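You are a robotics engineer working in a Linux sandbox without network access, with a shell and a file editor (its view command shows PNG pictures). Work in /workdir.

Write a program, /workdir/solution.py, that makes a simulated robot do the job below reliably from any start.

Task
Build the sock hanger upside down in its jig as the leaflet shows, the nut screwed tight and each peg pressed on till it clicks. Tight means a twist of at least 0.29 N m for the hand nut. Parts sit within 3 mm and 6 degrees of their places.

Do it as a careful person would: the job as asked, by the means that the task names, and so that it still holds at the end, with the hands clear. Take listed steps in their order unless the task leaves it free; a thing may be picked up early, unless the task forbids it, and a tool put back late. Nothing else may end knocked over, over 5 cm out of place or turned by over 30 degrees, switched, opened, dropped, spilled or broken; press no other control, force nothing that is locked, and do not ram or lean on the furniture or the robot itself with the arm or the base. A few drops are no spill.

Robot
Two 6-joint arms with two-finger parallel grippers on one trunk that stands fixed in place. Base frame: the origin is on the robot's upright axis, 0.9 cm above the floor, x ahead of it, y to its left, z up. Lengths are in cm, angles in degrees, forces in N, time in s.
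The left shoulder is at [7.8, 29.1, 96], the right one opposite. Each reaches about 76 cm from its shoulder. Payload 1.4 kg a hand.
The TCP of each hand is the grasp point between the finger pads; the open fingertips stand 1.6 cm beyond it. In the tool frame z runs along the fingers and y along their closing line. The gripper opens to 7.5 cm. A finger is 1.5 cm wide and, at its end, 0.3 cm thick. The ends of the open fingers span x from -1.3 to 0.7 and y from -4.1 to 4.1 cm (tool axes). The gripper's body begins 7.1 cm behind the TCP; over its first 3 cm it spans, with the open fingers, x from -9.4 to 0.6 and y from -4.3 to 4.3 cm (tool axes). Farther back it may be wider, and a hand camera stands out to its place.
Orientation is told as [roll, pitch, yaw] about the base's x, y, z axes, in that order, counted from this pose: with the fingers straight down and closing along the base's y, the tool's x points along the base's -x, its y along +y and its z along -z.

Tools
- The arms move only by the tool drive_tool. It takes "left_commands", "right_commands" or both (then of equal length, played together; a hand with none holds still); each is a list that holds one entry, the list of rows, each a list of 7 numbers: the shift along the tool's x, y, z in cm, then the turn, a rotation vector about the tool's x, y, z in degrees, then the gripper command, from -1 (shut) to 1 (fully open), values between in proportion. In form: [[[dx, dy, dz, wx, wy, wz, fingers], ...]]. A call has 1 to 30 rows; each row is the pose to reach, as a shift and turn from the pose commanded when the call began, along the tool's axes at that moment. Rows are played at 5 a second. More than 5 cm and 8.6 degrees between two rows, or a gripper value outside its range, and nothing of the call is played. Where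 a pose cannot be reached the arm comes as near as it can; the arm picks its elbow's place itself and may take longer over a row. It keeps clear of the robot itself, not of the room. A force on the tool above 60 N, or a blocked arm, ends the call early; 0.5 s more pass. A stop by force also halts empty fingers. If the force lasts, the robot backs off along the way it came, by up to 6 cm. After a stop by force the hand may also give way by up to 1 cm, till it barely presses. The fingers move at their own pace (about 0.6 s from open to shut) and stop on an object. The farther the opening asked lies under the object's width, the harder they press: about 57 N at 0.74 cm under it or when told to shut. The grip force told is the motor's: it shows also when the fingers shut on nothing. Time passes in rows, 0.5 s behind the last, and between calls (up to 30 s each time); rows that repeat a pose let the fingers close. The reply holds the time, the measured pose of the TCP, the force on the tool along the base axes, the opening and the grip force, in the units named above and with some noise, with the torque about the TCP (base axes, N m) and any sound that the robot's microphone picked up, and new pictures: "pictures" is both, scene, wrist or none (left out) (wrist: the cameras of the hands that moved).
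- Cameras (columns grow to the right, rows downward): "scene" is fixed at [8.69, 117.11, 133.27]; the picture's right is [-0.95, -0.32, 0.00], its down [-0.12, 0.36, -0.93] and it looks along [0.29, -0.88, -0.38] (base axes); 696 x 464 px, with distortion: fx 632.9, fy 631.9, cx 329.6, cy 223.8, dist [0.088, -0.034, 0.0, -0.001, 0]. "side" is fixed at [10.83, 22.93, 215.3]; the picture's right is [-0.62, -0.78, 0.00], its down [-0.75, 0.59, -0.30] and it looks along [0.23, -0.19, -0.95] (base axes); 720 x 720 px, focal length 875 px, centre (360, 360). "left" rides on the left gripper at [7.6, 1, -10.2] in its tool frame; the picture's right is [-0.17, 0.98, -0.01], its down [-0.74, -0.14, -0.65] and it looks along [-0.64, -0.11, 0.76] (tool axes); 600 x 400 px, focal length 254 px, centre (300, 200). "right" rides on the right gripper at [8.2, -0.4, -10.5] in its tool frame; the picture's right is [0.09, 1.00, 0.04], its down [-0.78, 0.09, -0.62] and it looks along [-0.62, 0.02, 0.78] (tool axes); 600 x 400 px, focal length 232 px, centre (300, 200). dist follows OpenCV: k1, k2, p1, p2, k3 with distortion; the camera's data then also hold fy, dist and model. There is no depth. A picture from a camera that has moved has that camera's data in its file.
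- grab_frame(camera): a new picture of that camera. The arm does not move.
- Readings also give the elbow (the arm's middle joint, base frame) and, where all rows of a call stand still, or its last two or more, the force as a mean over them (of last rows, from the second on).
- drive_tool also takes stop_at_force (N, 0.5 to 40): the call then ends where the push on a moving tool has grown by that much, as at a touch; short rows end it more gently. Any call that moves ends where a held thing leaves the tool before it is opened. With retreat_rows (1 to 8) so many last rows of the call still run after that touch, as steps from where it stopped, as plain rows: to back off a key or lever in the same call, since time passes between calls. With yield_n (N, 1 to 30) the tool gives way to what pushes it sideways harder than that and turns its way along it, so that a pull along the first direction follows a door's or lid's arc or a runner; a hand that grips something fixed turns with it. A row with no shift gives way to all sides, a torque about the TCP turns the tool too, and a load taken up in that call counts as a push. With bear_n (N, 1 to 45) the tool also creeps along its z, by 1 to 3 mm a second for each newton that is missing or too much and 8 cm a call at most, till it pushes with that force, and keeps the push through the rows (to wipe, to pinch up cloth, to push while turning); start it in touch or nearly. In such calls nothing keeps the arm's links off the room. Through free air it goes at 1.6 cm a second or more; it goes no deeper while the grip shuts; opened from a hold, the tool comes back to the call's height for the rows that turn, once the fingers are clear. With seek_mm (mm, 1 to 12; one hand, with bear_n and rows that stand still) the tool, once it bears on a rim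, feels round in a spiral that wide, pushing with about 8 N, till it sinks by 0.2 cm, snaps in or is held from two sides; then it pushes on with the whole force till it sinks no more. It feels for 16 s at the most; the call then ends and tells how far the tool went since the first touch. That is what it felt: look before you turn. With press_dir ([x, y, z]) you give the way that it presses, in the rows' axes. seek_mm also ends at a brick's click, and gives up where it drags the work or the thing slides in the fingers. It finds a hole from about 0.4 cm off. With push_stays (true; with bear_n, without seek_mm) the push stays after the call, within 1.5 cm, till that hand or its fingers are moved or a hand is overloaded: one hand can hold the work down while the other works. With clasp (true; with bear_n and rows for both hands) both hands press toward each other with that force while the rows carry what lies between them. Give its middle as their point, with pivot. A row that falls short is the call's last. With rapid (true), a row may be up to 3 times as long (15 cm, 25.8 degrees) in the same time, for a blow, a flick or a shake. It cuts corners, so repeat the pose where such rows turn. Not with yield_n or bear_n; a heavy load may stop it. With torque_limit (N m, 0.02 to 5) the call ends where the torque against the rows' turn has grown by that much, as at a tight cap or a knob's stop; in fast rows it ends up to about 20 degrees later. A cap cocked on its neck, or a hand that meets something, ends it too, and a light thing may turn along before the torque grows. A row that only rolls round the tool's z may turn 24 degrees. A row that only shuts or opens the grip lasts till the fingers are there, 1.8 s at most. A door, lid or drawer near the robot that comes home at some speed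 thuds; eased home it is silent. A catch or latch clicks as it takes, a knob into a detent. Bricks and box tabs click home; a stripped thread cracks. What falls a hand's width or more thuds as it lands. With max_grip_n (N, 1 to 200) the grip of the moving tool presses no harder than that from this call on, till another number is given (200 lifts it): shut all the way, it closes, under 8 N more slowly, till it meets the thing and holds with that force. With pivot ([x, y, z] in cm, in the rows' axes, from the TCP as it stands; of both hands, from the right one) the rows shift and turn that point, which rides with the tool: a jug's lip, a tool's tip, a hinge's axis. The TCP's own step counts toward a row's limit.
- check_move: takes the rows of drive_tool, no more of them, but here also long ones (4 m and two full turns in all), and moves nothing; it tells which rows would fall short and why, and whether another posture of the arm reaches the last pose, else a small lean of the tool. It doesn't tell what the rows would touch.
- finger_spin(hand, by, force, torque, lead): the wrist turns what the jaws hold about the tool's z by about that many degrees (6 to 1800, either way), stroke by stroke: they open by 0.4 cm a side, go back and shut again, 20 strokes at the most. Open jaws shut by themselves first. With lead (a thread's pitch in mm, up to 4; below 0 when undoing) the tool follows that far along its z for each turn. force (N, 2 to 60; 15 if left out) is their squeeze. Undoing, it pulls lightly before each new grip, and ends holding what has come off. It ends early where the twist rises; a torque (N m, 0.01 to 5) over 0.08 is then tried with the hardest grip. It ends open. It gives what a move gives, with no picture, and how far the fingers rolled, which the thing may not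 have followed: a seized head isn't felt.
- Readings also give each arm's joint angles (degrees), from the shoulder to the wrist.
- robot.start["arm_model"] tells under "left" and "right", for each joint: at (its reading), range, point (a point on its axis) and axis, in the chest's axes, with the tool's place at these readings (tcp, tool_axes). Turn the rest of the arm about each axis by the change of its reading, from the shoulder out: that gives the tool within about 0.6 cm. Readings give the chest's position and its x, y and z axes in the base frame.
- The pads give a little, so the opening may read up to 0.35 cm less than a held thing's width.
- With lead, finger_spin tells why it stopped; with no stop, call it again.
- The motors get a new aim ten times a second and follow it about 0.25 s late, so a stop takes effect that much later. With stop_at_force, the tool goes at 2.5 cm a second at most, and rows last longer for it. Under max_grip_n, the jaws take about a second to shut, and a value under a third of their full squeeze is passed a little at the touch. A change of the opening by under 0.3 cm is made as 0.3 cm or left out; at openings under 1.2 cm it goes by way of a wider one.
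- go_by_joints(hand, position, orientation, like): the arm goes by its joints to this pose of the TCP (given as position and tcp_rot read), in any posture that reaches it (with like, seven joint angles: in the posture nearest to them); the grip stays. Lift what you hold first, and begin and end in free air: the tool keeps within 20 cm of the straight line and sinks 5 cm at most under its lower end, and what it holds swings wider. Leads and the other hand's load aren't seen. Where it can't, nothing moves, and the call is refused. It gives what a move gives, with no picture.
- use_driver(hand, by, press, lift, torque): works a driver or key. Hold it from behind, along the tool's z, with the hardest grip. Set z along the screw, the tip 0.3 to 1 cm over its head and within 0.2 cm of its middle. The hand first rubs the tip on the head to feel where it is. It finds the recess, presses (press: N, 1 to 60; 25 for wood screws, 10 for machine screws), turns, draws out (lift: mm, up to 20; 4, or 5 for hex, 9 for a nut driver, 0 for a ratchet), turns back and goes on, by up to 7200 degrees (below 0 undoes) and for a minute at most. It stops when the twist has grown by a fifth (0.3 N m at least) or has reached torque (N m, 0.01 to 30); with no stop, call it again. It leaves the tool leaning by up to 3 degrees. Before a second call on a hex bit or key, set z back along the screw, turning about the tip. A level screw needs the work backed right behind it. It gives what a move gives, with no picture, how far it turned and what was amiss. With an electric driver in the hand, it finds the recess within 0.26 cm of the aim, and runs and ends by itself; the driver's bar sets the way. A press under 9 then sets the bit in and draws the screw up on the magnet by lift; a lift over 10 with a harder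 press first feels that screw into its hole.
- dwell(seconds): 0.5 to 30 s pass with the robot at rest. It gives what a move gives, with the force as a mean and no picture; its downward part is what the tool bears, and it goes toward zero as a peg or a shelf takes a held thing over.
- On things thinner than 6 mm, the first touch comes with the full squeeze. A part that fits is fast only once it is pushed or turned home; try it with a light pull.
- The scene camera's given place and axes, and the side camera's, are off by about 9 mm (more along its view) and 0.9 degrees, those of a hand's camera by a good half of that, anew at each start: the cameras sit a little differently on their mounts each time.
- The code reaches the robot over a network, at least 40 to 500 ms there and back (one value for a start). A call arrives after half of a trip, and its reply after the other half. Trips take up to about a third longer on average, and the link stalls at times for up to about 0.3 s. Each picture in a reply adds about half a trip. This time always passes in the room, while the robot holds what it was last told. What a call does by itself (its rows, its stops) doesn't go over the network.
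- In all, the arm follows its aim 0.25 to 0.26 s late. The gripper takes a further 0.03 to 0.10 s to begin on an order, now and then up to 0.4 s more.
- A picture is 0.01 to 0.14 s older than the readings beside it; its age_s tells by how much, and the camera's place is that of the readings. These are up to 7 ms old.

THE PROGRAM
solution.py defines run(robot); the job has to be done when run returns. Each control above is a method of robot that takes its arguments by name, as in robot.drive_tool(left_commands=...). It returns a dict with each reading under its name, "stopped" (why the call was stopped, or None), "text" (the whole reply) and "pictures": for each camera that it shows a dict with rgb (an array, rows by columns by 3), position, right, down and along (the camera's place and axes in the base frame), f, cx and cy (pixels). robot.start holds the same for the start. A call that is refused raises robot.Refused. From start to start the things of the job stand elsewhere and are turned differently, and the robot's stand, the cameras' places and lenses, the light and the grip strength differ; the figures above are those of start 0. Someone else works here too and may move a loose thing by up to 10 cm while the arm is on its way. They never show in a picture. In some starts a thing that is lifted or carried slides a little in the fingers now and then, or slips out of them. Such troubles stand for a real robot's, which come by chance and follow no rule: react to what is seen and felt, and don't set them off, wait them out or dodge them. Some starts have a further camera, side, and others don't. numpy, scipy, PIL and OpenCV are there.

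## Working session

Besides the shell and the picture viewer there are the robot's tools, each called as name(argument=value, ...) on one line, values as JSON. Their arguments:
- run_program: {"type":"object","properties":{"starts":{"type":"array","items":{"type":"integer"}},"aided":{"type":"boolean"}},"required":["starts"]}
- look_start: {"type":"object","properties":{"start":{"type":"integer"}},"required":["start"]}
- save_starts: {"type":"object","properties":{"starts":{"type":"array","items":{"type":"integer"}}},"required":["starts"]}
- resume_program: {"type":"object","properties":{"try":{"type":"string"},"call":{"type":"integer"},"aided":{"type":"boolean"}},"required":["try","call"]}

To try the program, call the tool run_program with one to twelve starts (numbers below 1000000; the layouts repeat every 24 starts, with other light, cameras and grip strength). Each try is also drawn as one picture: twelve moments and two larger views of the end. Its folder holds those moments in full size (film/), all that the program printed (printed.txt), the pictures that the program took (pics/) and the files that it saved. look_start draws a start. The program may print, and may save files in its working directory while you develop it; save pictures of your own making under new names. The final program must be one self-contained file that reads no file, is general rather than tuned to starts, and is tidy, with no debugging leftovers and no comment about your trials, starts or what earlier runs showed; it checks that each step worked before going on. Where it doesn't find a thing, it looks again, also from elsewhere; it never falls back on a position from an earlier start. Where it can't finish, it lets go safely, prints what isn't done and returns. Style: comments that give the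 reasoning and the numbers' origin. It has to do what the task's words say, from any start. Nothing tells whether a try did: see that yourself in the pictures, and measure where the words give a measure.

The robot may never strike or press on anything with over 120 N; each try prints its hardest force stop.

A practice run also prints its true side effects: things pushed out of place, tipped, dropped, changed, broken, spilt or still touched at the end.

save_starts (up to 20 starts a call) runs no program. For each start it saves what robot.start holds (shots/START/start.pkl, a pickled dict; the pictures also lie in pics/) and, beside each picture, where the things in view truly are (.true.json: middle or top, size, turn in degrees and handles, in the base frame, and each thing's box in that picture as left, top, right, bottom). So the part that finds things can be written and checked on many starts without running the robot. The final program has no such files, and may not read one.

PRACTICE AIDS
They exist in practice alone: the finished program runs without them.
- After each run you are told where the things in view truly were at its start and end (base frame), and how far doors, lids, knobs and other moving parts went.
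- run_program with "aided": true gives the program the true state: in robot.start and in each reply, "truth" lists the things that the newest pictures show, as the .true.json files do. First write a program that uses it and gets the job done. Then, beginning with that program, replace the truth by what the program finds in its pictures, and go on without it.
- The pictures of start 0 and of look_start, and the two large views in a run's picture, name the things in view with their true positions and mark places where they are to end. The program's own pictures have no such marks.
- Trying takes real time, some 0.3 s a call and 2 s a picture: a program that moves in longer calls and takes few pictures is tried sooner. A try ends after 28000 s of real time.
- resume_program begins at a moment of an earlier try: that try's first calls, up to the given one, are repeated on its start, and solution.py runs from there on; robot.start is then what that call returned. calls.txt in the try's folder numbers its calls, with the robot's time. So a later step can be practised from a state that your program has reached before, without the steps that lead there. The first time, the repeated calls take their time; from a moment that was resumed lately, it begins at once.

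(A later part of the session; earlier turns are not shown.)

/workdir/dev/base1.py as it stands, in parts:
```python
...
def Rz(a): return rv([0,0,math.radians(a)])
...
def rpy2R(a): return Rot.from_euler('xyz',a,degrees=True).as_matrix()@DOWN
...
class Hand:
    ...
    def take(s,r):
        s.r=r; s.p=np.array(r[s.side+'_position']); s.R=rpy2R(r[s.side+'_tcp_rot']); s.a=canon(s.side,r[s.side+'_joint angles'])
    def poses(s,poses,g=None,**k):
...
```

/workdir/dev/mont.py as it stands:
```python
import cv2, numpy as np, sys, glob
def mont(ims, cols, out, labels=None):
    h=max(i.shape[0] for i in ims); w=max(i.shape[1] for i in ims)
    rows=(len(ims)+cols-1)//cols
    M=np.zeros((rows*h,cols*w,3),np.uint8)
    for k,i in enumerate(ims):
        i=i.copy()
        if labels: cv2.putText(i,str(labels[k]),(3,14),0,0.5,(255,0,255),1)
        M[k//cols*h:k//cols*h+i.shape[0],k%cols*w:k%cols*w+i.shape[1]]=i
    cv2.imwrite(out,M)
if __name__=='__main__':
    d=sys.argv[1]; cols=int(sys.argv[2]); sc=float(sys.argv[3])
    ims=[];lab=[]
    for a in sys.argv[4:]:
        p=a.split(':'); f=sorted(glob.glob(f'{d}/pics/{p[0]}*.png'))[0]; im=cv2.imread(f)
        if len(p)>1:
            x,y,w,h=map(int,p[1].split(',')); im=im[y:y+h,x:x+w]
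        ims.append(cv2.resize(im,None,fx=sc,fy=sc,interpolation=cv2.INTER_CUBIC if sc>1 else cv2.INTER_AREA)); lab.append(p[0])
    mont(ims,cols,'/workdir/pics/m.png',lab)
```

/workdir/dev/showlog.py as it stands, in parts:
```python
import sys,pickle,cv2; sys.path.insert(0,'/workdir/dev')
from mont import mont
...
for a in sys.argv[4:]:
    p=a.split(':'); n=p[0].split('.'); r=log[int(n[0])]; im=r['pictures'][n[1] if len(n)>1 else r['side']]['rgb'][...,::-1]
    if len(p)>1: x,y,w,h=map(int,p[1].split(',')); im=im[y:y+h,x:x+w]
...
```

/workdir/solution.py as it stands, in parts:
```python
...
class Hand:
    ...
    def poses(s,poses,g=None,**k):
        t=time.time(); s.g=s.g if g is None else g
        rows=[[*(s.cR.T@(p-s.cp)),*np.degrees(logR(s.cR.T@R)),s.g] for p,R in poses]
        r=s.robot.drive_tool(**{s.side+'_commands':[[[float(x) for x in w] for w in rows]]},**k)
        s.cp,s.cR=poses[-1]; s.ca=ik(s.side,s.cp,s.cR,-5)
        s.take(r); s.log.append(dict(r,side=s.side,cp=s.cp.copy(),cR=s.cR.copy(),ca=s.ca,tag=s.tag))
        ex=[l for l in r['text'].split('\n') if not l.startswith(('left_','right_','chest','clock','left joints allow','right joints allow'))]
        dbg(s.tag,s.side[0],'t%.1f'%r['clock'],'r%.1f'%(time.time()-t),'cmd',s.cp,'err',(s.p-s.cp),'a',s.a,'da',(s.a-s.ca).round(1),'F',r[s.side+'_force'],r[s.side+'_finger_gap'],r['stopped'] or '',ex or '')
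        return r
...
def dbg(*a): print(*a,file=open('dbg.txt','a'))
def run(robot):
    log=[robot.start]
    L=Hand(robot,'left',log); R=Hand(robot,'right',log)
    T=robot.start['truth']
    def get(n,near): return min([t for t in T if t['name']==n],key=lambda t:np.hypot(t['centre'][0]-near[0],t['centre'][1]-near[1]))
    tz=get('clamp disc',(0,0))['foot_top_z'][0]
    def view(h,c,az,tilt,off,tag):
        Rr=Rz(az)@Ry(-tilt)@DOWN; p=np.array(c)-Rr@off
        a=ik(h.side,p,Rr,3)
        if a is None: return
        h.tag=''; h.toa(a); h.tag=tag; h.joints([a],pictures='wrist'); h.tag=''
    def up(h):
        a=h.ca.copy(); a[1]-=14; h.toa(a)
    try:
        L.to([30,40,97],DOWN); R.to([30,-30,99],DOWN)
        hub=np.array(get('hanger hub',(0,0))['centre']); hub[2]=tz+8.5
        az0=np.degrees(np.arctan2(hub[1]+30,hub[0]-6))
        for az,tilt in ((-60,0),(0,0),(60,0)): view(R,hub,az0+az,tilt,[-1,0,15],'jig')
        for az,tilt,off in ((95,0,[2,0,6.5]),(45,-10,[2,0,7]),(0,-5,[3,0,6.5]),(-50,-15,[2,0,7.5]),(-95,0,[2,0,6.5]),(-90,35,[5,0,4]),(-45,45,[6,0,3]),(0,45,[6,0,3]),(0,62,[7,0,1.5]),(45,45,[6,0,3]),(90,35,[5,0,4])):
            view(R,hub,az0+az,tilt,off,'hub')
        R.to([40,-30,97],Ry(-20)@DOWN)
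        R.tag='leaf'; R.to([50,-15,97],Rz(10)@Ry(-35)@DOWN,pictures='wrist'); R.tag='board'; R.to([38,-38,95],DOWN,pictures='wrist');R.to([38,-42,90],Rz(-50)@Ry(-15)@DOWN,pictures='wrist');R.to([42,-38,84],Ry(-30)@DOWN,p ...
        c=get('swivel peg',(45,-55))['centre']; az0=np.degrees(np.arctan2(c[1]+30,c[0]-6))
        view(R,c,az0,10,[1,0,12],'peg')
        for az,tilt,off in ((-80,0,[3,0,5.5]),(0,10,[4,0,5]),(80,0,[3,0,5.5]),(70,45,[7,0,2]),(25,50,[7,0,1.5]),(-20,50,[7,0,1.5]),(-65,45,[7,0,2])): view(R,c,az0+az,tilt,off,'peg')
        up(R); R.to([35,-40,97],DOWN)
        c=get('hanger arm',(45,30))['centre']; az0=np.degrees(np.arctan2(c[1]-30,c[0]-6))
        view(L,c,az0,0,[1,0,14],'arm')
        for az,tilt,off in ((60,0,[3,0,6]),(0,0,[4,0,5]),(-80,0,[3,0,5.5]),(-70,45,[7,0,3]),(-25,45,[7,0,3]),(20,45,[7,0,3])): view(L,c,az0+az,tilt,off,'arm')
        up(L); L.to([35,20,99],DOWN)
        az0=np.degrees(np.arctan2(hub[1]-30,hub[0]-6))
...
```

View /workdir/pics/m.png

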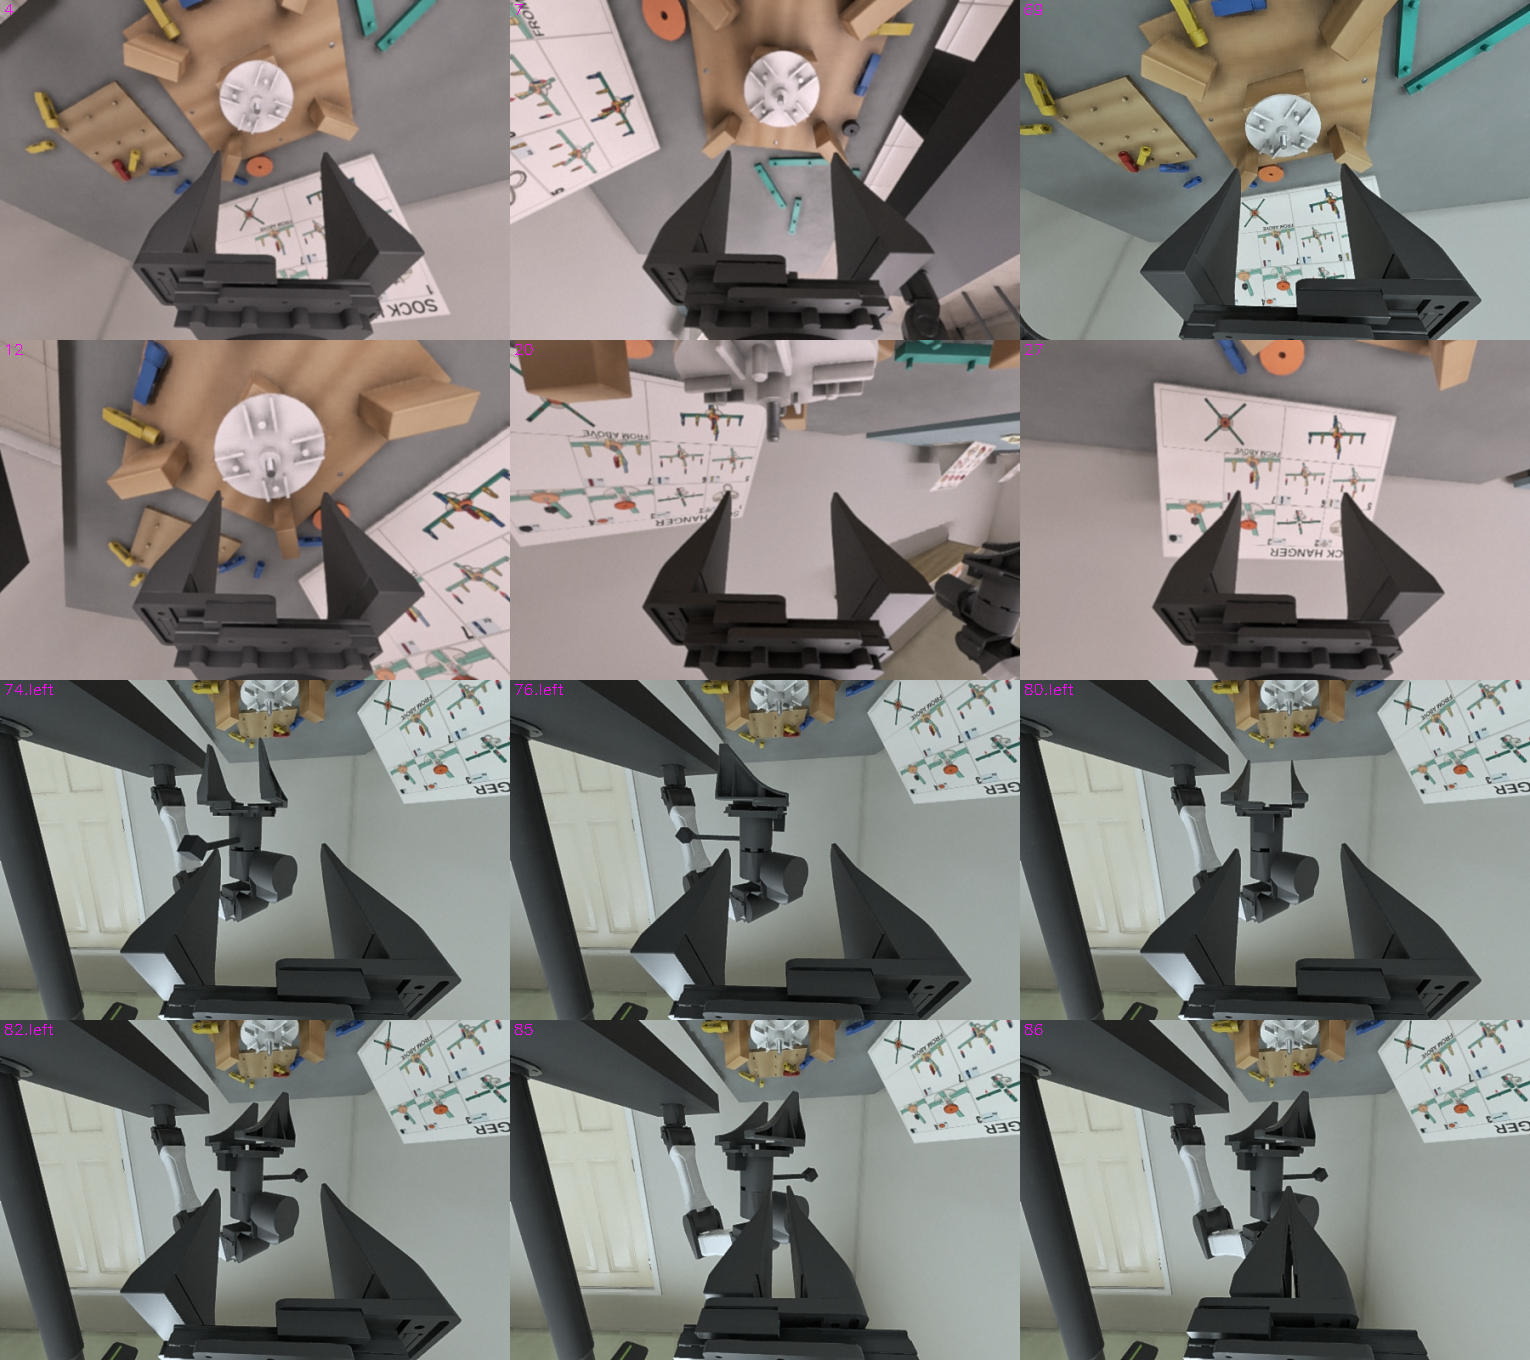

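```bash
cd /workdir; cat > dev/ortho.py <<'E'
import sys; sys.path.insert(0,'/workdir/dev')
from base1 import *
from mont import mont
def ortho(c,o,ex,ey,xr,yr,ppc,grid=1,lab=2):
    xs=np.arange(xr[0],xr[1],1/ppc);ys=np.arange(yr[0],yr[1],1/ppc)
    P=o+xs[None,:,None]*ex+ys[:,None,None]*ey-c['position']
    z=P@c['along'];u=c['cx']-.5+c['f']*(P@c['right'])/z;v=c['cy']-.5+c['f']*(P@c['down'])/z
    im=cv2.remap(c['rgb'][...,::-1].copy(),u.astype('f4'),v.astype('f4'),cv2.INTER_CUBIC)
    for x in np.arange(np.ceil(xr[0]/grid)*grid,xr[1],grid):
        for y in np.arange(np.ceil(yr[0]/grid)*grid,yr[1],grid):
            cv2.circle(im,(int((x-xr[0])*ppc),int((y-yr[0])*ppc)),1,(0,0,255) if (x%lab==0 and y%lab==0) else (255,255,0),-1)
        if x%lab==0: cv2.putText(im,'%g'%x,(int((x-xr[0])*ppc)-8,12),0,0.4,(0,0,255),1)
    for y in np.arange(np.ceil(yr[0]/lab)*lab,yr[1],lab): cv2.putText(im,'%g'%y,(0,int((y-yr[0])*ppc)+4),0,0.4,(0,0,255),1)
    return im
if __name__=='__main__':
    log=pickle.load(open('runs/007_start5/log.pkl','rb'))
    ims=[]
    def tool(r,s): return np.array(r[s+'_position']),rpy2R(r[s+'_tcp_rot'])
    g=lambda im:(255*(im/255.)**0.6).astype('u1')
    r=log[76];p,R=tool(r,'right');ims.append(g(ortho(r['pictures']['left'],p+R[:,1]*3.9,R[:,0],R[:,2],(-15,12),(-22,4),20)))
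    ims.append(g(ortho(r['pictures']['left'],p,R[:,0],R[:,2],(-15,12),(-22,4),20)))
    r=log[80];p,R=tool(r,'right');ims.append(g(ortho(r['pictures']['left'],p-R[:,0]*4.4,R[:,1],R[:,2],(-13,14),(-22,4),20)))
    for i in (80,86):
        r=log[i];p,R=tool(r,'left');ims.append(g(ortho(r['pictures']['left'],p+R[:,0]*.5,R[:,1],R[:,2],(-7.5,7.5),(-9,3),36)))
    r=log[80];p,R=tool(r,'left');ims.append(g(ortho(r['pictures']['left'],p-R[:,1]*3.75,R[:,0],R[:,2],(-11,4),(-9,3),36)))
    mont(ims,3,'pics/m.png')
E
python3 dev/ortho.py
```

```text
(no output)
```

View /workdir/pics/m.png

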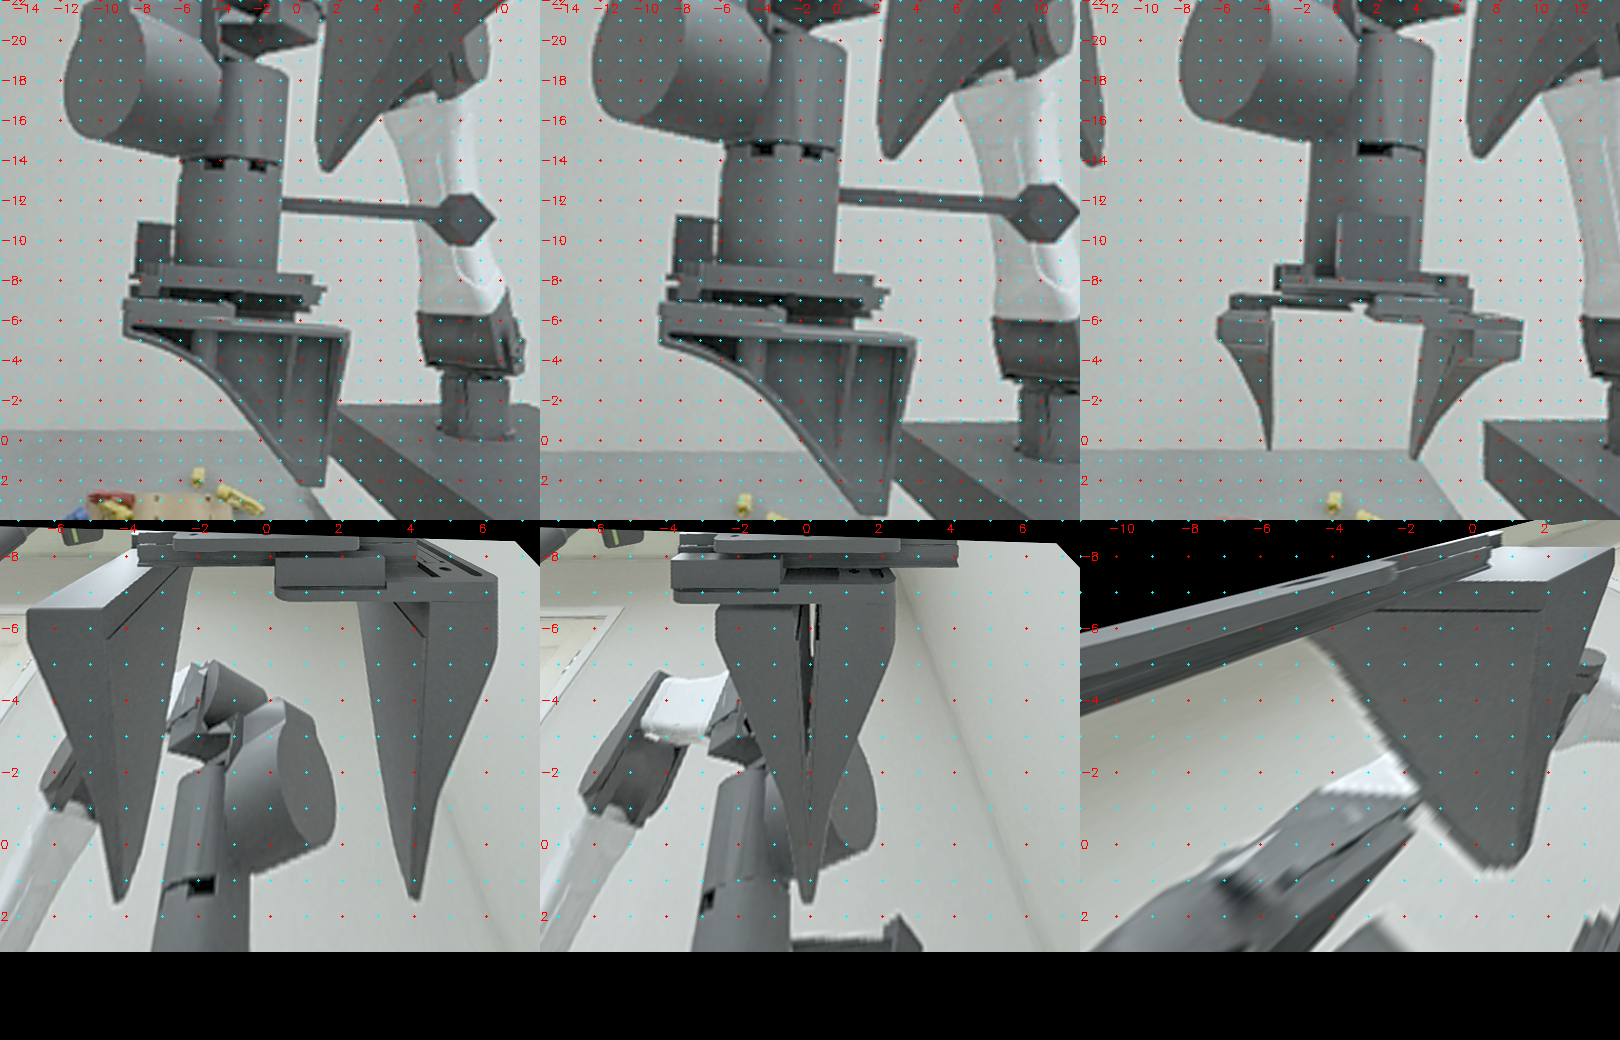

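```bash
cd /workdir; cat > /tmp/o.py <<'E'
import sys; sys.path.insert(0,'dev')
from ortho import *
A=pickle.load(open('dev/alltruth.pkl','rb'))
def hub(s): return [t for t in A[s] if t['name']=='hanger hub'][0]
def tz(s): return [t for t in A[s] if t['name']=='hanger arm'][0]['foot_top_z'][0]
ims=[]
for s,dz in ((3,1.0),(3,7.5),(5,1.0)):
    c=pickle.load(open(f'shots/{s}/start.pkl','rb'))['pictures']['side']; h=hub(s); R=Rz(h['yaw']+(45 if dz>2 else 0))
    ims.append(ortho(c,np.array([*h['centre'][:2],tz(s)+dz]),R[:,0],R[:,1],(-18,18),(-18,18),15,lab=4))
log=pickle.load(open('runs/007_start3/log.pkl','rb')); h=hub(3); R=Rz(h['yaw']+45)
ims.append(ortho(log[5]['pictures']['right'],np.array([*h['centre'][:2],tz(3)+7.4]),R[:,0],R[:,1],(-6,6),(-6,6),45))
for i in (14,18):
    c=log[i]['pictures']['right']; ex=np.cross(np.array(h['centre'])-c['position'],[0,0,1]);ex/=np.linalg.norm(ex)
    ims.append(ortho(c,np.array([*h['centre'][:2],tz(3)+7.4]),ex,np.array([0,0,-1.]),(-6,6),(-5,7),45))
mont(ims,3,'pics/m.png')
E
python3 /tmp/o.py
```

```text
(no output)
```

View /workdir/pics/m.png

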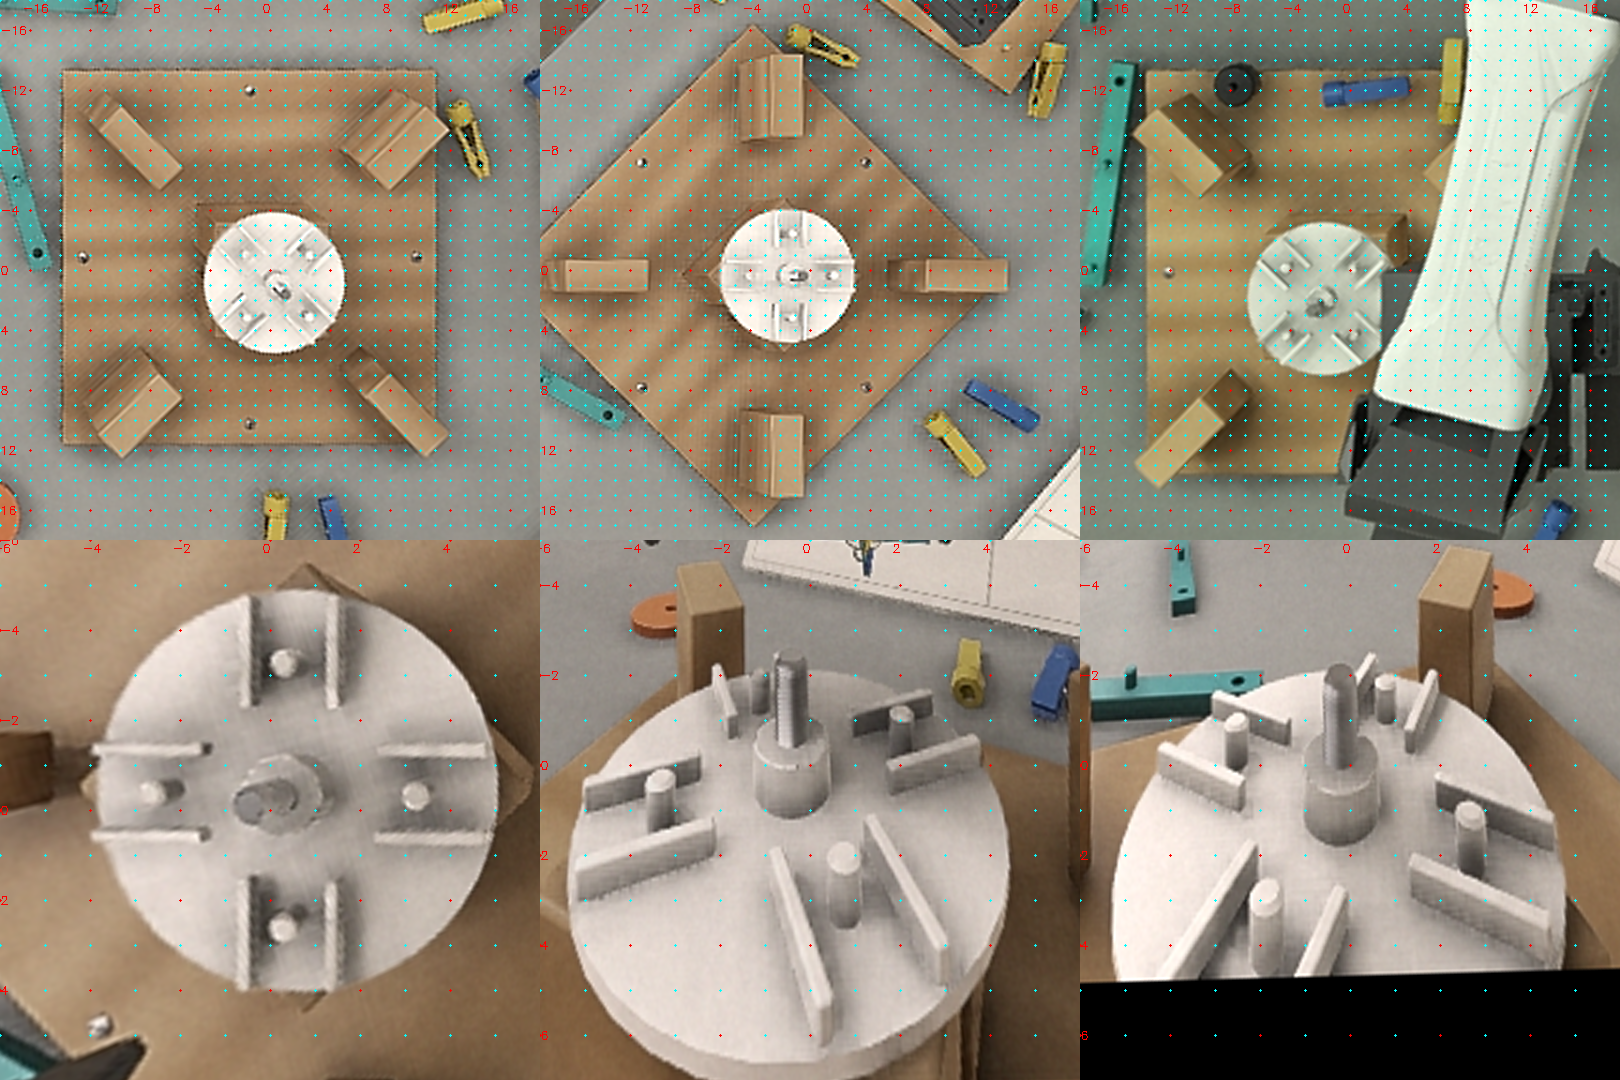

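```bash
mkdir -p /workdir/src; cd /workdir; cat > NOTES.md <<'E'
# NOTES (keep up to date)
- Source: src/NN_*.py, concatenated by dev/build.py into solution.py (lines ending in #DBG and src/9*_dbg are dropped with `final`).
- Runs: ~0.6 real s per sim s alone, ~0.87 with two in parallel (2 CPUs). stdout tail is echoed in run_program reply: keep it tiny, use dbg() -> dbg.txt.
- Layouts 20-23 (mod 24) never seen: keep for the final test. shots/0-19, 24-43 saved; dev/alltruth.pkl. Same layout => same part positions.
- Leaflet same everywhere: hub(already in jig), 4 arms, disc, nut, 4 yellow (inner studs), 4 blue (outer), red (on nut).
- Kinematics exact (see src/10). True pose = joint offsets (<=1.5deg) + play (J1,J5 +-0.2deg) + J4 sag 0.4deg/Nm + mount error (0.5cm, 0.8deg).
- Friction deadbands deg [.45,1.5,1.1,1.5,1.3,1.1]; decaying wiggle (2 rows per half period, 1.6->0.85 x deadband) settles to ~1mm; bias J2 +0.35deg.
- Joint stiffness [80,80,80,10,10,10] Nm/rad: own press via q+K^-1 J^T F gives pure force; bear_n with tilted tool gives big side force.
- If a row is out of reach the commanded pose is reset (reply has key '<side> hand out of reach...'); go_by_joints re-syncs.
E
cat > src/10_geom.py <<'E'
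import itertools
import math

import cv2
import numpy as np
from scipy import ndimage
from scipy.spatial.transform import Rotation

cv2.setNumThreads(1)

# ---------------------------------------------------------------------------
# Geometry. Lengths are in cm and angles in degrees; poses are 4 x 4 matrices.
# ---------------------------------------------------------------------------

X, Y, Z = np.eye(3)
RAD = math.pi / 180
DOWN = np.diag([-1.0, 1.0, -1.0])  # the tool's axes with the fingers straight down


def turn(vector):
    """The rotation matrix of a rotation vector."""
    return cv2.Rodrigues(np.asarray(vector, float) * RAD)[0]


def turn_of(matrix):
    """The rotation vector of a rotation matrix."""
    return Rotation.from_matrix(matrix).as_rotvec(degrees=True)


def pose(position=(0, 0, 0), axes=np.eye(3)):
    out = np.eye(4)
    out[:3, :3], out[:3, 3] = axes, position
    return out


def inverse(frame):
    return pose(-frame[:3, :3].T @ frame[:3, 3], frame[:3, :3].T)


def apply(frame, points):
    return np.asarray(points, float) @ frame[:3, :3].T + frame[:3, 3]


def nudged(frame, shift, spin=(0, 0, 0)):
    """A pose shifted, and turned about its own origin, along the outer axes."""
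    return pose(frame[:3, 3] + shift, turn(spin) @ frame[:3, :3])


def norm(vector):
    return np.linalg.norm(vector, axis=-1)


def unit(vector):
    return vector / (norm(vector)[..., None] + 1e-12)


def skew(v):
    return np.array([[0, -v[2], v[1]], [v[2], 0, -v[0]], [-v[1], v[0], 0]])


def heading(vector):
    return math.atan2(vector[1], vector[0]) / RAD


def angle_between(a, b):
    return math.acos(np.clip(unit(a) @ unit(b), -1, 1)) / RAD


def swing(a, b):
    """The smallest rotation vector that lays direction a on direction b."""
    return unit(np.cross(a, b)) * angle_between(a, b)


def ramp(value, zero, one):
    return np.clip((value - zero) / (one - zero), 0, 1)


# ---------------------------------------------------------------------------
# The arms' kinematics. The link lengths are those of robot.start["arm_model"].
# Joints are counted alike for both arms: all zero with the upper arm upright
# and the forearm and the fingers pointing ahead.
# ---------------------------------------------------------------------------

MOUNT = {"left": np.array([6.0, 30.0, 96.0]), "right": np.array([6.0, -30.0, 96.0])}
SHOULDER, UPPER_ARM, FOREARM, WRIST = 2.0, 26.4, np.array([24.5, 0.0, 6.0]), 7.4
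WRIST_TO_TCP = np.array([4.4, 0.0, 16.63])
TOOL_AT_ZERO = np.array([[0, 0, 1.0], [0, 1, 0], [-1, 0, 0]])
JOINT_MIN = np.array([-140.0, -88, -88, -88, -88, -118])
JOINT_MAX = np.array([140.0, 118, 85, 88, 88, 118])


def chain(side, joints):
    """The TCP's pose, and a point on and the direction of each joint's axis."""
    yaw = turn(Z * joints[0])
    shoulder = MOUNT[side] + yaw[:, 0] * SHOULDER
    link = yaw @ turn(Y * joints[1])
    elbow = shoulder + link[:, 2] * UPPER_ARM
    link = link @ turn(Y * joints[2])
    cuff = elbow + link @ FOREARM
    pitch = link @ turn(Y * joints[3])
    wrist = cuff + pitch[:, 0] * WRIST
    link = pitch @ turn(Z * joints[4])
    tool = link @ turn(X * joints[5]) @ TOOL_AT_ZERO
    points = np.array([MOUNT[side], shoulder, elbow, cuff, wrist, wrist])
    axes = np.array([Z, yaw[:, 1], yaw[:, 1], yaw[:, 1], pitch[:, 2], link[:, 0]])
    return pose(wrist + tool @ WRIST_TO_TCP, tool), points, axes


def jacobian(side, joints, point):
    """Shift of a point that rides with the tool, and the tool's turn, per degree of each joint."""
    _, points, axes = chain(side, joints)
    return np.vstack([np.cross(axes, point - points).T * RAD, axes.T])


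def solve_joints(side, tool, margin=0.0):
    """Closed-form inverse kinematics, elbow up; None if a joint comes within margin of its end."""
    wrist = tool[:3, 3] - tool[:3, :3] @ WRIST_TO_TCP - MOUNT[side]
    yaw = heading(wrist)
    rest = turn(-Z * yaw) @ tool[:3, :3] @ TOOL_AT_ZERO.T
    pitch = math.atan2(-rest[2, 0], rest[0, 0])
    out = math.hypot(wrist[0], wrist[1]) - SHOULDER - WRIST * math.cos(pitch)
    up = wrist[2] + WRIST * math.sin(pitch)
    upper, fore, span = UPPER_ARM, math.hypot(*FOREARM), math.hypot(out, up)
    if not 3 < span < upper + fore:
        return None
    shoulder = math.atan2(out, up) - math.acos((upper**2 + span**2 - fore**2) / (2 * upper * span))
    elbow = (math.pi / 2 - math.acos((upper**2 + fore**2 - span**2) / (2 * upper * fore))
             + math.atan2(FOREARM[2], FOREARM[0]))
    joints = np.array([yaw * RAD, shoulder, elbow, pitch - shoulder - elbow,
                       math.asin(min(1, max(-1, rest[1, 0]))), math.atan2(-rest[1, 2], rest[1, 1])]) / RAD
    return joints if joint_room(joints) >= margin else None


def joint_room(joints):
    """How far the nearest joint is from its end."""
    return min((joints - JOINT_MIN).min(), (JOINT_MAX - joints).min())


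def tool_axes(yaw, tilt):
    """Fingers closing level, leaning out by tilt (camera side down) toward the heading yaw."""
    return turn(Z * yaw) @ turn(-Y * tilt) @ DOWN


E
cat > src/20_shape.py <<'E'
# ---------------------------------------------------------------------------
# Shapes: every thing is a union of convex solids. The same solids give the
# edges to fit in pictures, what hides what, and the room the hands must keep.
# ---------------------------------------------------------------------------

def circle(radius, z, x=0.0, y=0.0, sides=24):
    angles = np.arange(sides) * 2 * math.pi / sides
    return np.stack([x + radius * np.cos(angles), y + radius * np.sin(angles), np.full(sides, z)], 1)


def lathe(profile, x=0.0, y=0.0, sides=24):
    """A solid of revolution, as a stack of rings, from (radius, height) pairs."""
    return np.array([circle(radius, z, x, y, sides) for radius, z in profile])


def frustum(*levels):
    """A stack of rectangles, each given as (x0, x1, y0, y1, z)."""
    return np.array([[(x0, y0, z), (x1, y0, z), (x1, y1, z), (x0, y1, z)] for x0, x1, y0, y1, z in levels], float)


def box(x0, x1, y0, y1, z0, z1):
    return frustum((x0, x1, y0, y1, z0), (x0, x1, y0, y1, z1))


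def slab(outline, half_width):
    """An outline in the x-z plane, drawn out along y."""
    return np.array([[(x, y, z) for x, z in outline] for y in (-half_width, half_width)], float)


def four_times(solid, first=0):
    return [solid @ turn(Z * (first + 90 * k)).T for k in range(4)]


class Shape:
    """Convex solids, with points sampled along their edges and along the rims of holes."""

    def __init__(self, solids, step, rims=()):
        self.corners = [solid.reshape(-1, 3) for solid in solids]
        self.centres = np.array([corners.mean(0) for corners in self.corners])
        self.radii = np.array([norm(c - m).max() for c, m in zip(self.corners, self.centres)])
        every = np.vstack(self.corners)
        self.middle = (every.min(0) + every.max(0)) / 2
        self.radius = norm(every - self.middle).max()
        self.planes = []
        edges = []  # start, end and the normals of the two faces
        for rings, centre in zip(solids, self.centres):
            onward = np.roll(rings, -1, 1)
            sides = unit(np.cross(onward[1:] - rings[:-1], rings[1:] - onward[:-1]))
            sides *= np.sign(((rings[:-1] - centre) * sides).sum(-1))[..., None]
            caps = unit(np.cross(rings[[0, -1]], onward[[0, -1]]).sum(1))
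            caps *= np.sign(((rings[[0, -1], 0] - centre) * caps).sum(-1))[:, None]
            normals = np.vstack([sides.reshape(-1, 3), caps])
            self.planes.append((normals, (rings.reshape(-1, 3) @ normals.T).max(0)))
            tiers = np.concatenate([caps[0] + 0 * sides[:1], sides, caps[1] + 0 * sides[:1]])
            edges.append(np.stack([rings, onward, tiers[:-1], tiers[1:]], 2).reshape(-1, 4, 3))
            edges.append(np.stack([rings[:-1], rings[1:], sides, np.roll(sides, 1, 1)], 2).reshape(-1, 4, 3))
        for rim in rims:
            edges.append(np.stack([rim, np.roll(rim, -1, 0), Z + 0 * rim, Z + 0 * rim], 1))
        edges = np.vstack(edges)
        lengths = norm(edges[:, 1] - edges[:, 0])
        counts = np.ceil(lengths / step + 0.01).astype(int)
        along = np.concatenate([(np.arange(n) + 0.5) / n for n in counts])[:, None]
        start, end, self.face_a, self.face_b = np.repeat(edges, counts, 0).transpose(1, 0, 2)
        self.points = start + along * (end - start)
        self.tangents = unit(end - start)
        self.lengths = np.repeat(lengths / counts, counts)
        bend = (self.face_a * self.face_b).sum(1)
        self.is_rim = bend > 0.99999
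        self.is_sharp = bend < 0.6  # flatter folds show only as an outline

    def hides(self, eye, points):
        """Which points lie behind the shape as seen from eye (all in the shape's frame)."""
        hidden = np.zeros(len(points), bool)
        reach = norm(points - eye)
        rays = (points - eye) / reach[:, None]
        offsets = self.centres - eye
        near = (offsets**2).sum(1) - (rays @ offsets.T)**2 < self.radii**2
        for k in np.flatnonzero(near.any(0)):
            normals, limits = self.planes[k]
            chosen = np.flatnonzero(near[:, k] & ~hidden)
            rate = rays[chosen] @ normals.T + 1e-12
            at = (limits - normals @ eye - 0.004) / rate
            enter = np.where(rate < 0, at, 0).max(1, initial=0)
            leave = np.where(rate > 0, at, np.inf).min(1, initial=np.inf)
            hidden[chosen] = (enter < leave) & (enter < reach[chosen])
        return hidden

    def distance(self, points, within):
        """The least distance of the points from the shape, never overrated; within at the most."""
        gaps = norm(points[:, None] - self.centres) - self.radii
        least = within
        for k in np.flatnonzero(gaps.min(0) < within):
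            normals, limits = self.planes[k]
            least = min(least, (points[gaps[:, k] < within] @ normals.T - limits).max(1).min())
        return least


E
cat > src/30_vision.py <<'E'
# ---------------------------------------------------------------------------
# Pictures and colours
# ---------------------------------------------------------------------------

# Hue (degrees), its spread between lightings, and saturation of each material after white balance.
COLOURS = {"teal": (174, 24, 0.58), "blue": (219, 17, 0.6), "yellow": (52, 10, 0.72),
           "red": (2, 15, 0.72), "orange": (25, 12, 0.68), "wood": (31, 16, 0.46)}


def hsv(rgb):
    """Hue in degrees, saturation (damped in the dark, where it is mostly grain) and value."""
    hue, saturation, value = cv2.split(cv2.cvtColor(rgb, cv2.COLOR_RGB2HSV))
    return hue, saturation * value / (value + 6), value


def hue_gap(a, b):
    return (a - b + 180) % 360 - 180


def likeness(rgb, material, tint=None):
    """How much each pixel looks like a material, 0 to 1; tint is its hue and saturation, once seen."""
    hue, saturation, value = hsv(rgb)
    if material == "dark":
        return ramp(value, 150, 40) * ramp(saturation, 0.6, 0.3)
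    if material == "white":
        return ramp(value, 70, 220) * ramp(saturation, 0.35, 0.12)
    mean, spread, full = COLOURS[material]
    if tint is not None:
        mean, spread, full = tint[0], 0.7 * spread, tint[1]
    return ramp(np.abs(hue_gap(hue, mean)), 1.9 * spread, 0.8 * spread) * ramp(saturation, 0.35 * full, 0.85 * full)


class Picture:
    """A hand camera's picture, white-balanced. Its camera looks along its z; x is right and y down."""

    def __init__(self, data, gains):
        rgb = np.ascontiguousarray(data["rgb"])
        self.focal = np.array([data["f"], data.get("fy", data["f"])], float)
        self.centre = np.array([data["cx"], data["cy"]]) - 0.5  # pixel middles lie at whole numbers here
        if np.any(data.get("dist", 0)):
            matrix = np.array([[self.focal[0], 0, self.centre[0]], [0, self.focal[1], self.centre[1]], [0, 0, 1]])
            rgb = cv2.undistort(rgb, matrix, np.asarray(data["dist"], float))
        self.rgb = rgb.astype(np.float32) * np.float32(gains)
        self.size = np.array(rgb.shape[1::-1])
        self.pose = np.eye(4)  # set by the estimator

    def project(self, points):
        """Pixels and depths of points in the room."""
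        local = apply(inverse(self.pose), points)
        return local[..., :2] / np.maximum(local[..., 2:], 0.5) * self.focal + self.centre, local[..., 2]

    def contains(self, points, border=3):
        pixels, depth = self.project(points)
        return (depth > 2) & (pixels > border).all(-1) & (pixels < self.size - 1 - border).all(-1)

    def on_level(self, pixels, height):
        """Where the rays through pixels meet a level plane."""
        flat = (np.asarray(pixels, float) - self.centre) / self.focal
        rays = np.concatenate([flat, np.ones_like(flat[..., :1])], -1) @ self.pose[:3, :3].T
        return self.pose[:3, 3] + rays * (height - self.pose[2, 3]) / np.minimum(rays[..., 2:], -0.02)

    def sample(self, pixels):
        """Colours at a two-dimensional array of pixels."""
        return cv2.remap(self.rgb, pixels.astype(np.float32), None, cv2.INTER_LINEAR, borderMode=cv2.BORDER_REPLICATE)

    def mask(self, things, scale, grow=0):
        """The pixels that things cover."""
        out = np.zeros(self.rgb.shape[:2], np.uint8)
        for thing in things:
            frame, size = thing.pose, scale if thing.scales else 1.0
            for corners in thing.shape.corners:
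                pixels, depth = self.project(apply(frame, corners * size))
                if depth.max() > 2:
                    hull = cv2.convexHull(np.round(np.clip(pixels, -9000, 9000) * 8).astype(np.int32))
                    cv2.fillConvexPoly(out, hull, 1, shift=3)
        return (cv2.dilate(out, np.ones((2 * grow + 1,) * 2, np.uint8)) if grow else out) > 0


def white_balance(rgb):
    """Channel gains that make the commonest pale colour, the table's grey, neutral."""
    pixels = cv2.blur(rgb, (5, 5))[::4, ::4].reshape(-1, 3).astype(float)
    pixels = pixels[(pixels.min(1) > 30) & (pixels.max(1) < 245)]
    cast = np.log(pixels) - np.log(pixels).mean(1, keepdims=True)
    centre = np.zeros(3)
    for radius in (0.3, 0.2, 0.12, 0.08, 0.06, 0.06):
        near = norm(cast - centre) < radius
        if near.any():
            centre = np.median(cast[near], 0)
    return np.exp(-centre)


# ---------------------------------------------------------------------------
# Things, and fitting their edges in a picture
# ---------------------------------------------------------------------------

class Thing:
    """A shape with a pose: in the room, or in the tool's frame while a hand holds it."""

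    def __init__(self, kind, shape, material, frame, holder=None, scales=True):
        self.kind, self.shape, self.material = kind, shape, material
        self.frame, self.holder, self.scales = frame, holder, scales
        self.slot = None  # its rows in the estimator
        self.tints = {}  # its colour as each camera sees it
        self.mounted = False

    @property
    def pose(self):
        return self.frame if self.holder is None else self.holder.pose @ self.frame

    @property
    def position(self):
        return self.pose[:3, 3]


class Fit:
    """A thing's model pulled onto the edges in a picture.

    The unknowns are seven: shift, turn and change of size, with the covariance prior. The result is
    their best value (change), the picture's own evidence on them (information, pull), and the share
    of the expected outline that was really found (support).
    """

    STEP = 0.5  # pixels between the samples across an edge

    def __init__(self, picture, thing, scale, prior, others, tint):
        self.picture, self.thing, self.tint = picture, thing, tint
        self.start, self.size = thing.pose, scale if thing.scales else 1.0
        self.others = [(other.shape, inverse(other.pose), scale if other.scales else 1.0) for other in others]
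        self.stiffness = np.linalg.inv(prior + 1e-9 * np.eye(7))
        self.change = np.zeros(7)
        self.support = self.outline = self.surprise = self.shown = 0.0
        if not self.choose_edges(False):
            return
        slopes = self.edge_geometry()[2]
        doubt = np.sqrt(np.median(((slopes @ prior) * slopes).sum(1)))
        if doubt > 1.2:
            self.slide(min(3 * doubt + 1, 30))
        for reach in (6, 4, 3, 2, 1.5) if doubt > 1.2 else (3.5, 2, 1.5):
            if not self.choose_edges(reach <= 2):
                self.support = 0.0
                return
            self.settle(reach)
        self.surprise = math.sqrt(self.change @ self.stiffness @ self.change)

    @property
    def pose(self):
        return nudged(self.start, self.change[:3], self.change[3:6])

    def choose_edges(self, with_folds):
        """Pick the edge samples that the camera sees; tells whether there are enough of them."""
        shape, frame, size, picture = self.thing.shape, self.pose, self.size + self.change[6], self.picture
        camera = picture.pose[:3, 3]
        eye = apply(inverse(frame), camera) / size
        sight = unit(eye - shape.points)
        facing_a, facing_b = (shape.face_a * sight).sum(1), (shape.face_b * sight).sum(1)
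        outer = (facing_a > 0) != (facing_b > 0)
        inner = (np.minimum(facing_a, facing_b) > 0.2) & (shape.is_sharp | shape.is_rim) & with_folds
        chosen = np.flatnonzero(outer | inner)
        whole = shape.lengths[outer].sum()
        chosen = chosen[picture.contains(apply(frame, shape.points[chosen] * size))]
        points, outer = shape.points[chosen], outer[chosen]
        across = np.cross(shape.tangents[chosen], sight[chosen])
        pixel = norm(eye - points) / picture.focal[0]
        spans = shape.lengths[chosen] * norm(across) / pixel
        across = unit(across)
        across *= np.where(((shape.face_a + shape.face_b)[chosen] * across).sum(1) < 0, -1, 1)[:, None]
        beside = across * 1.5 * pixel[:, None]
        seen = ~shape.hides(eye, points + 0.2 * beside * outer[:, None])
        # An outline with more of the same thing behind it is only a fold, without a change of colour.
        border = outer & ~shape.hides(eye, eye + 3 * (points + beside - eye))
        whole -= shape.lengths[chosen][outer & ~(seen & border)].sum()
        seen &= border | with_folds
        probes = apply(frame, np.vstack([points + beside, points - beside]) * size)
        probes += 0.25 * unit(camera - probes)  # what the thing rests on doesn't hide it
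        for other, into, other_size in self.others:
            covered = other.hides(apply(into, camera) / other_size, apply(into, probes) / other_size)
            seen &= ~covered.reshape(2, -1).any(0)
        self.points, self.across, self.border = points[seen], across[seen], border[seen]
        self.tangents, self.spans = shape.tangents[chosen][seen], np.minimum(spans[seen], 12)
        self.outline = self.spans[self.border].sum()
        self.shown = shape.lengths[chosen][seen & border].sum() / max(whole, 1e-6)
        return self.border.sum() >= 8 and self.outline > 15

    def edge_geometry(self):
        """The samples' pixels, outward normals, and motion along those per unit of each unknown."""
        picture, frame = self.picture, self.pose
        levers = self.points @ frame[:3, :3].T * (self.size + self.change[6])
        world = frame[:3, 3] + levers
        pixels, depth = picture.project(world)
        along = picture.project(world + 0.01 * self.tangents @ frame[:3, :3].T)[0] - pixels
        outward = picture.project(world + 0.01 * self.across @ frame[:3, :3].T)[0] - pixels
        normals = unit(along[:, ::-1] * (1, -1))
        normals *= np.where((normals * outward).sum(1) < 0, -1, 1)[:, None]
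        local = np.column_stack([normals * picture.focal, -(normals * (pixels - picture.centre)).sum(1)])
        by_shift = local / depth[:, None] @ picture.pose[:3, :3].T
        by_size = (by_shift * levers).sum(1) / self.size
        return pixels, normals, np.column_stack([by_shift, np.cross(levers, by_shift) * RAD, by_size])

    def edge_scores(self, pixels, normals, reach):
        """Along each normal: offsets, the contrast there, and how much it looks like this thing's edge."""
        pad = 4
        count = int(reach / self.STEP) + pad
        offsets = np.arange(-count, count + 1) * self.STEP
        lines = pixels[:, None] + offsets[:, None] * normals[:, None]
        aside = normals[:, None, ::-1] * (0.8, -0.8)
        colours = sum(self.picture.sample(lines + k * aside) for k in (-1, 0, 1)) / 3
        contrast = norm(colours[:, pad + 1:1 - pad] - colours[:, pad - 1:-1 - pad])
        like = likeness(colours, self.thing.material, self.tint)
        inside, outside = like[:, :-2 * pad], like[:, 2 * pad:]
        fitting = np.where(self.border[:, None], ramp(inside - outside, 0.05, 0.5), np.maximum(inside, outside))
        return offsets[pad:-pad], contrast, fitting * contrast / (contrast + 12)

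    def slide(self, reach):
        """Try every shift in the picture's plane: the way out of a poor first guess."""
        pixels, normals, slopes = self.edge_geometry()
        offsets, _, scores = self.edge_scores(pixels, normals, reach + 1)
        scores = ndimage.gaussian_filter1d(ndimage.maximum_filter1d(scores, 3, 1), 1.5, 1)
        grid = np.arange(-int(reach), int(reach) + 1)
        shifts = np.array(list(itertools.product(grid, grid)))
        shifts = shifts[norm(shifts) <= reach]
        columns = np.round((shifts @ normals.T - offsets[0]) / self.STEP).astype(int)
        totals = scores[np.arange(len(normals)), columns] @ self.spans * (1 - 0.2 * (norm(shifts) / reach)**2)
        wanted = normals @ shifts[totals.argmax()]
        self.change = np.linalg.solve(slopes.T @ slopes / len(slopes) + self.stiffness, slopes.T @ wanted / len(slopes))

    def settle(self, reach):
        """Find the best edge within reach of each sample and move the model there, ignoring strays."""
        pixels, normals, slopes = self.edge_geometry()
        offsets, contrast, scores = self.edge_scores(pixels, normals, reach + 1.5)
        rows = np.arange(len(pixels))[:, None]
        peaks = contrast >= ndimage.maximum_filter1d(contrast, 3, 1)
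        merit = scores * peaks * (np.abs(offsets) <= reach) * (1 - 0.4 * (offsets / reach)**2)
        best = np.clip(merit.argmax(1), 3, len(offsets) - 4)[:, None]
        window = best + np.arange(-3, 4)
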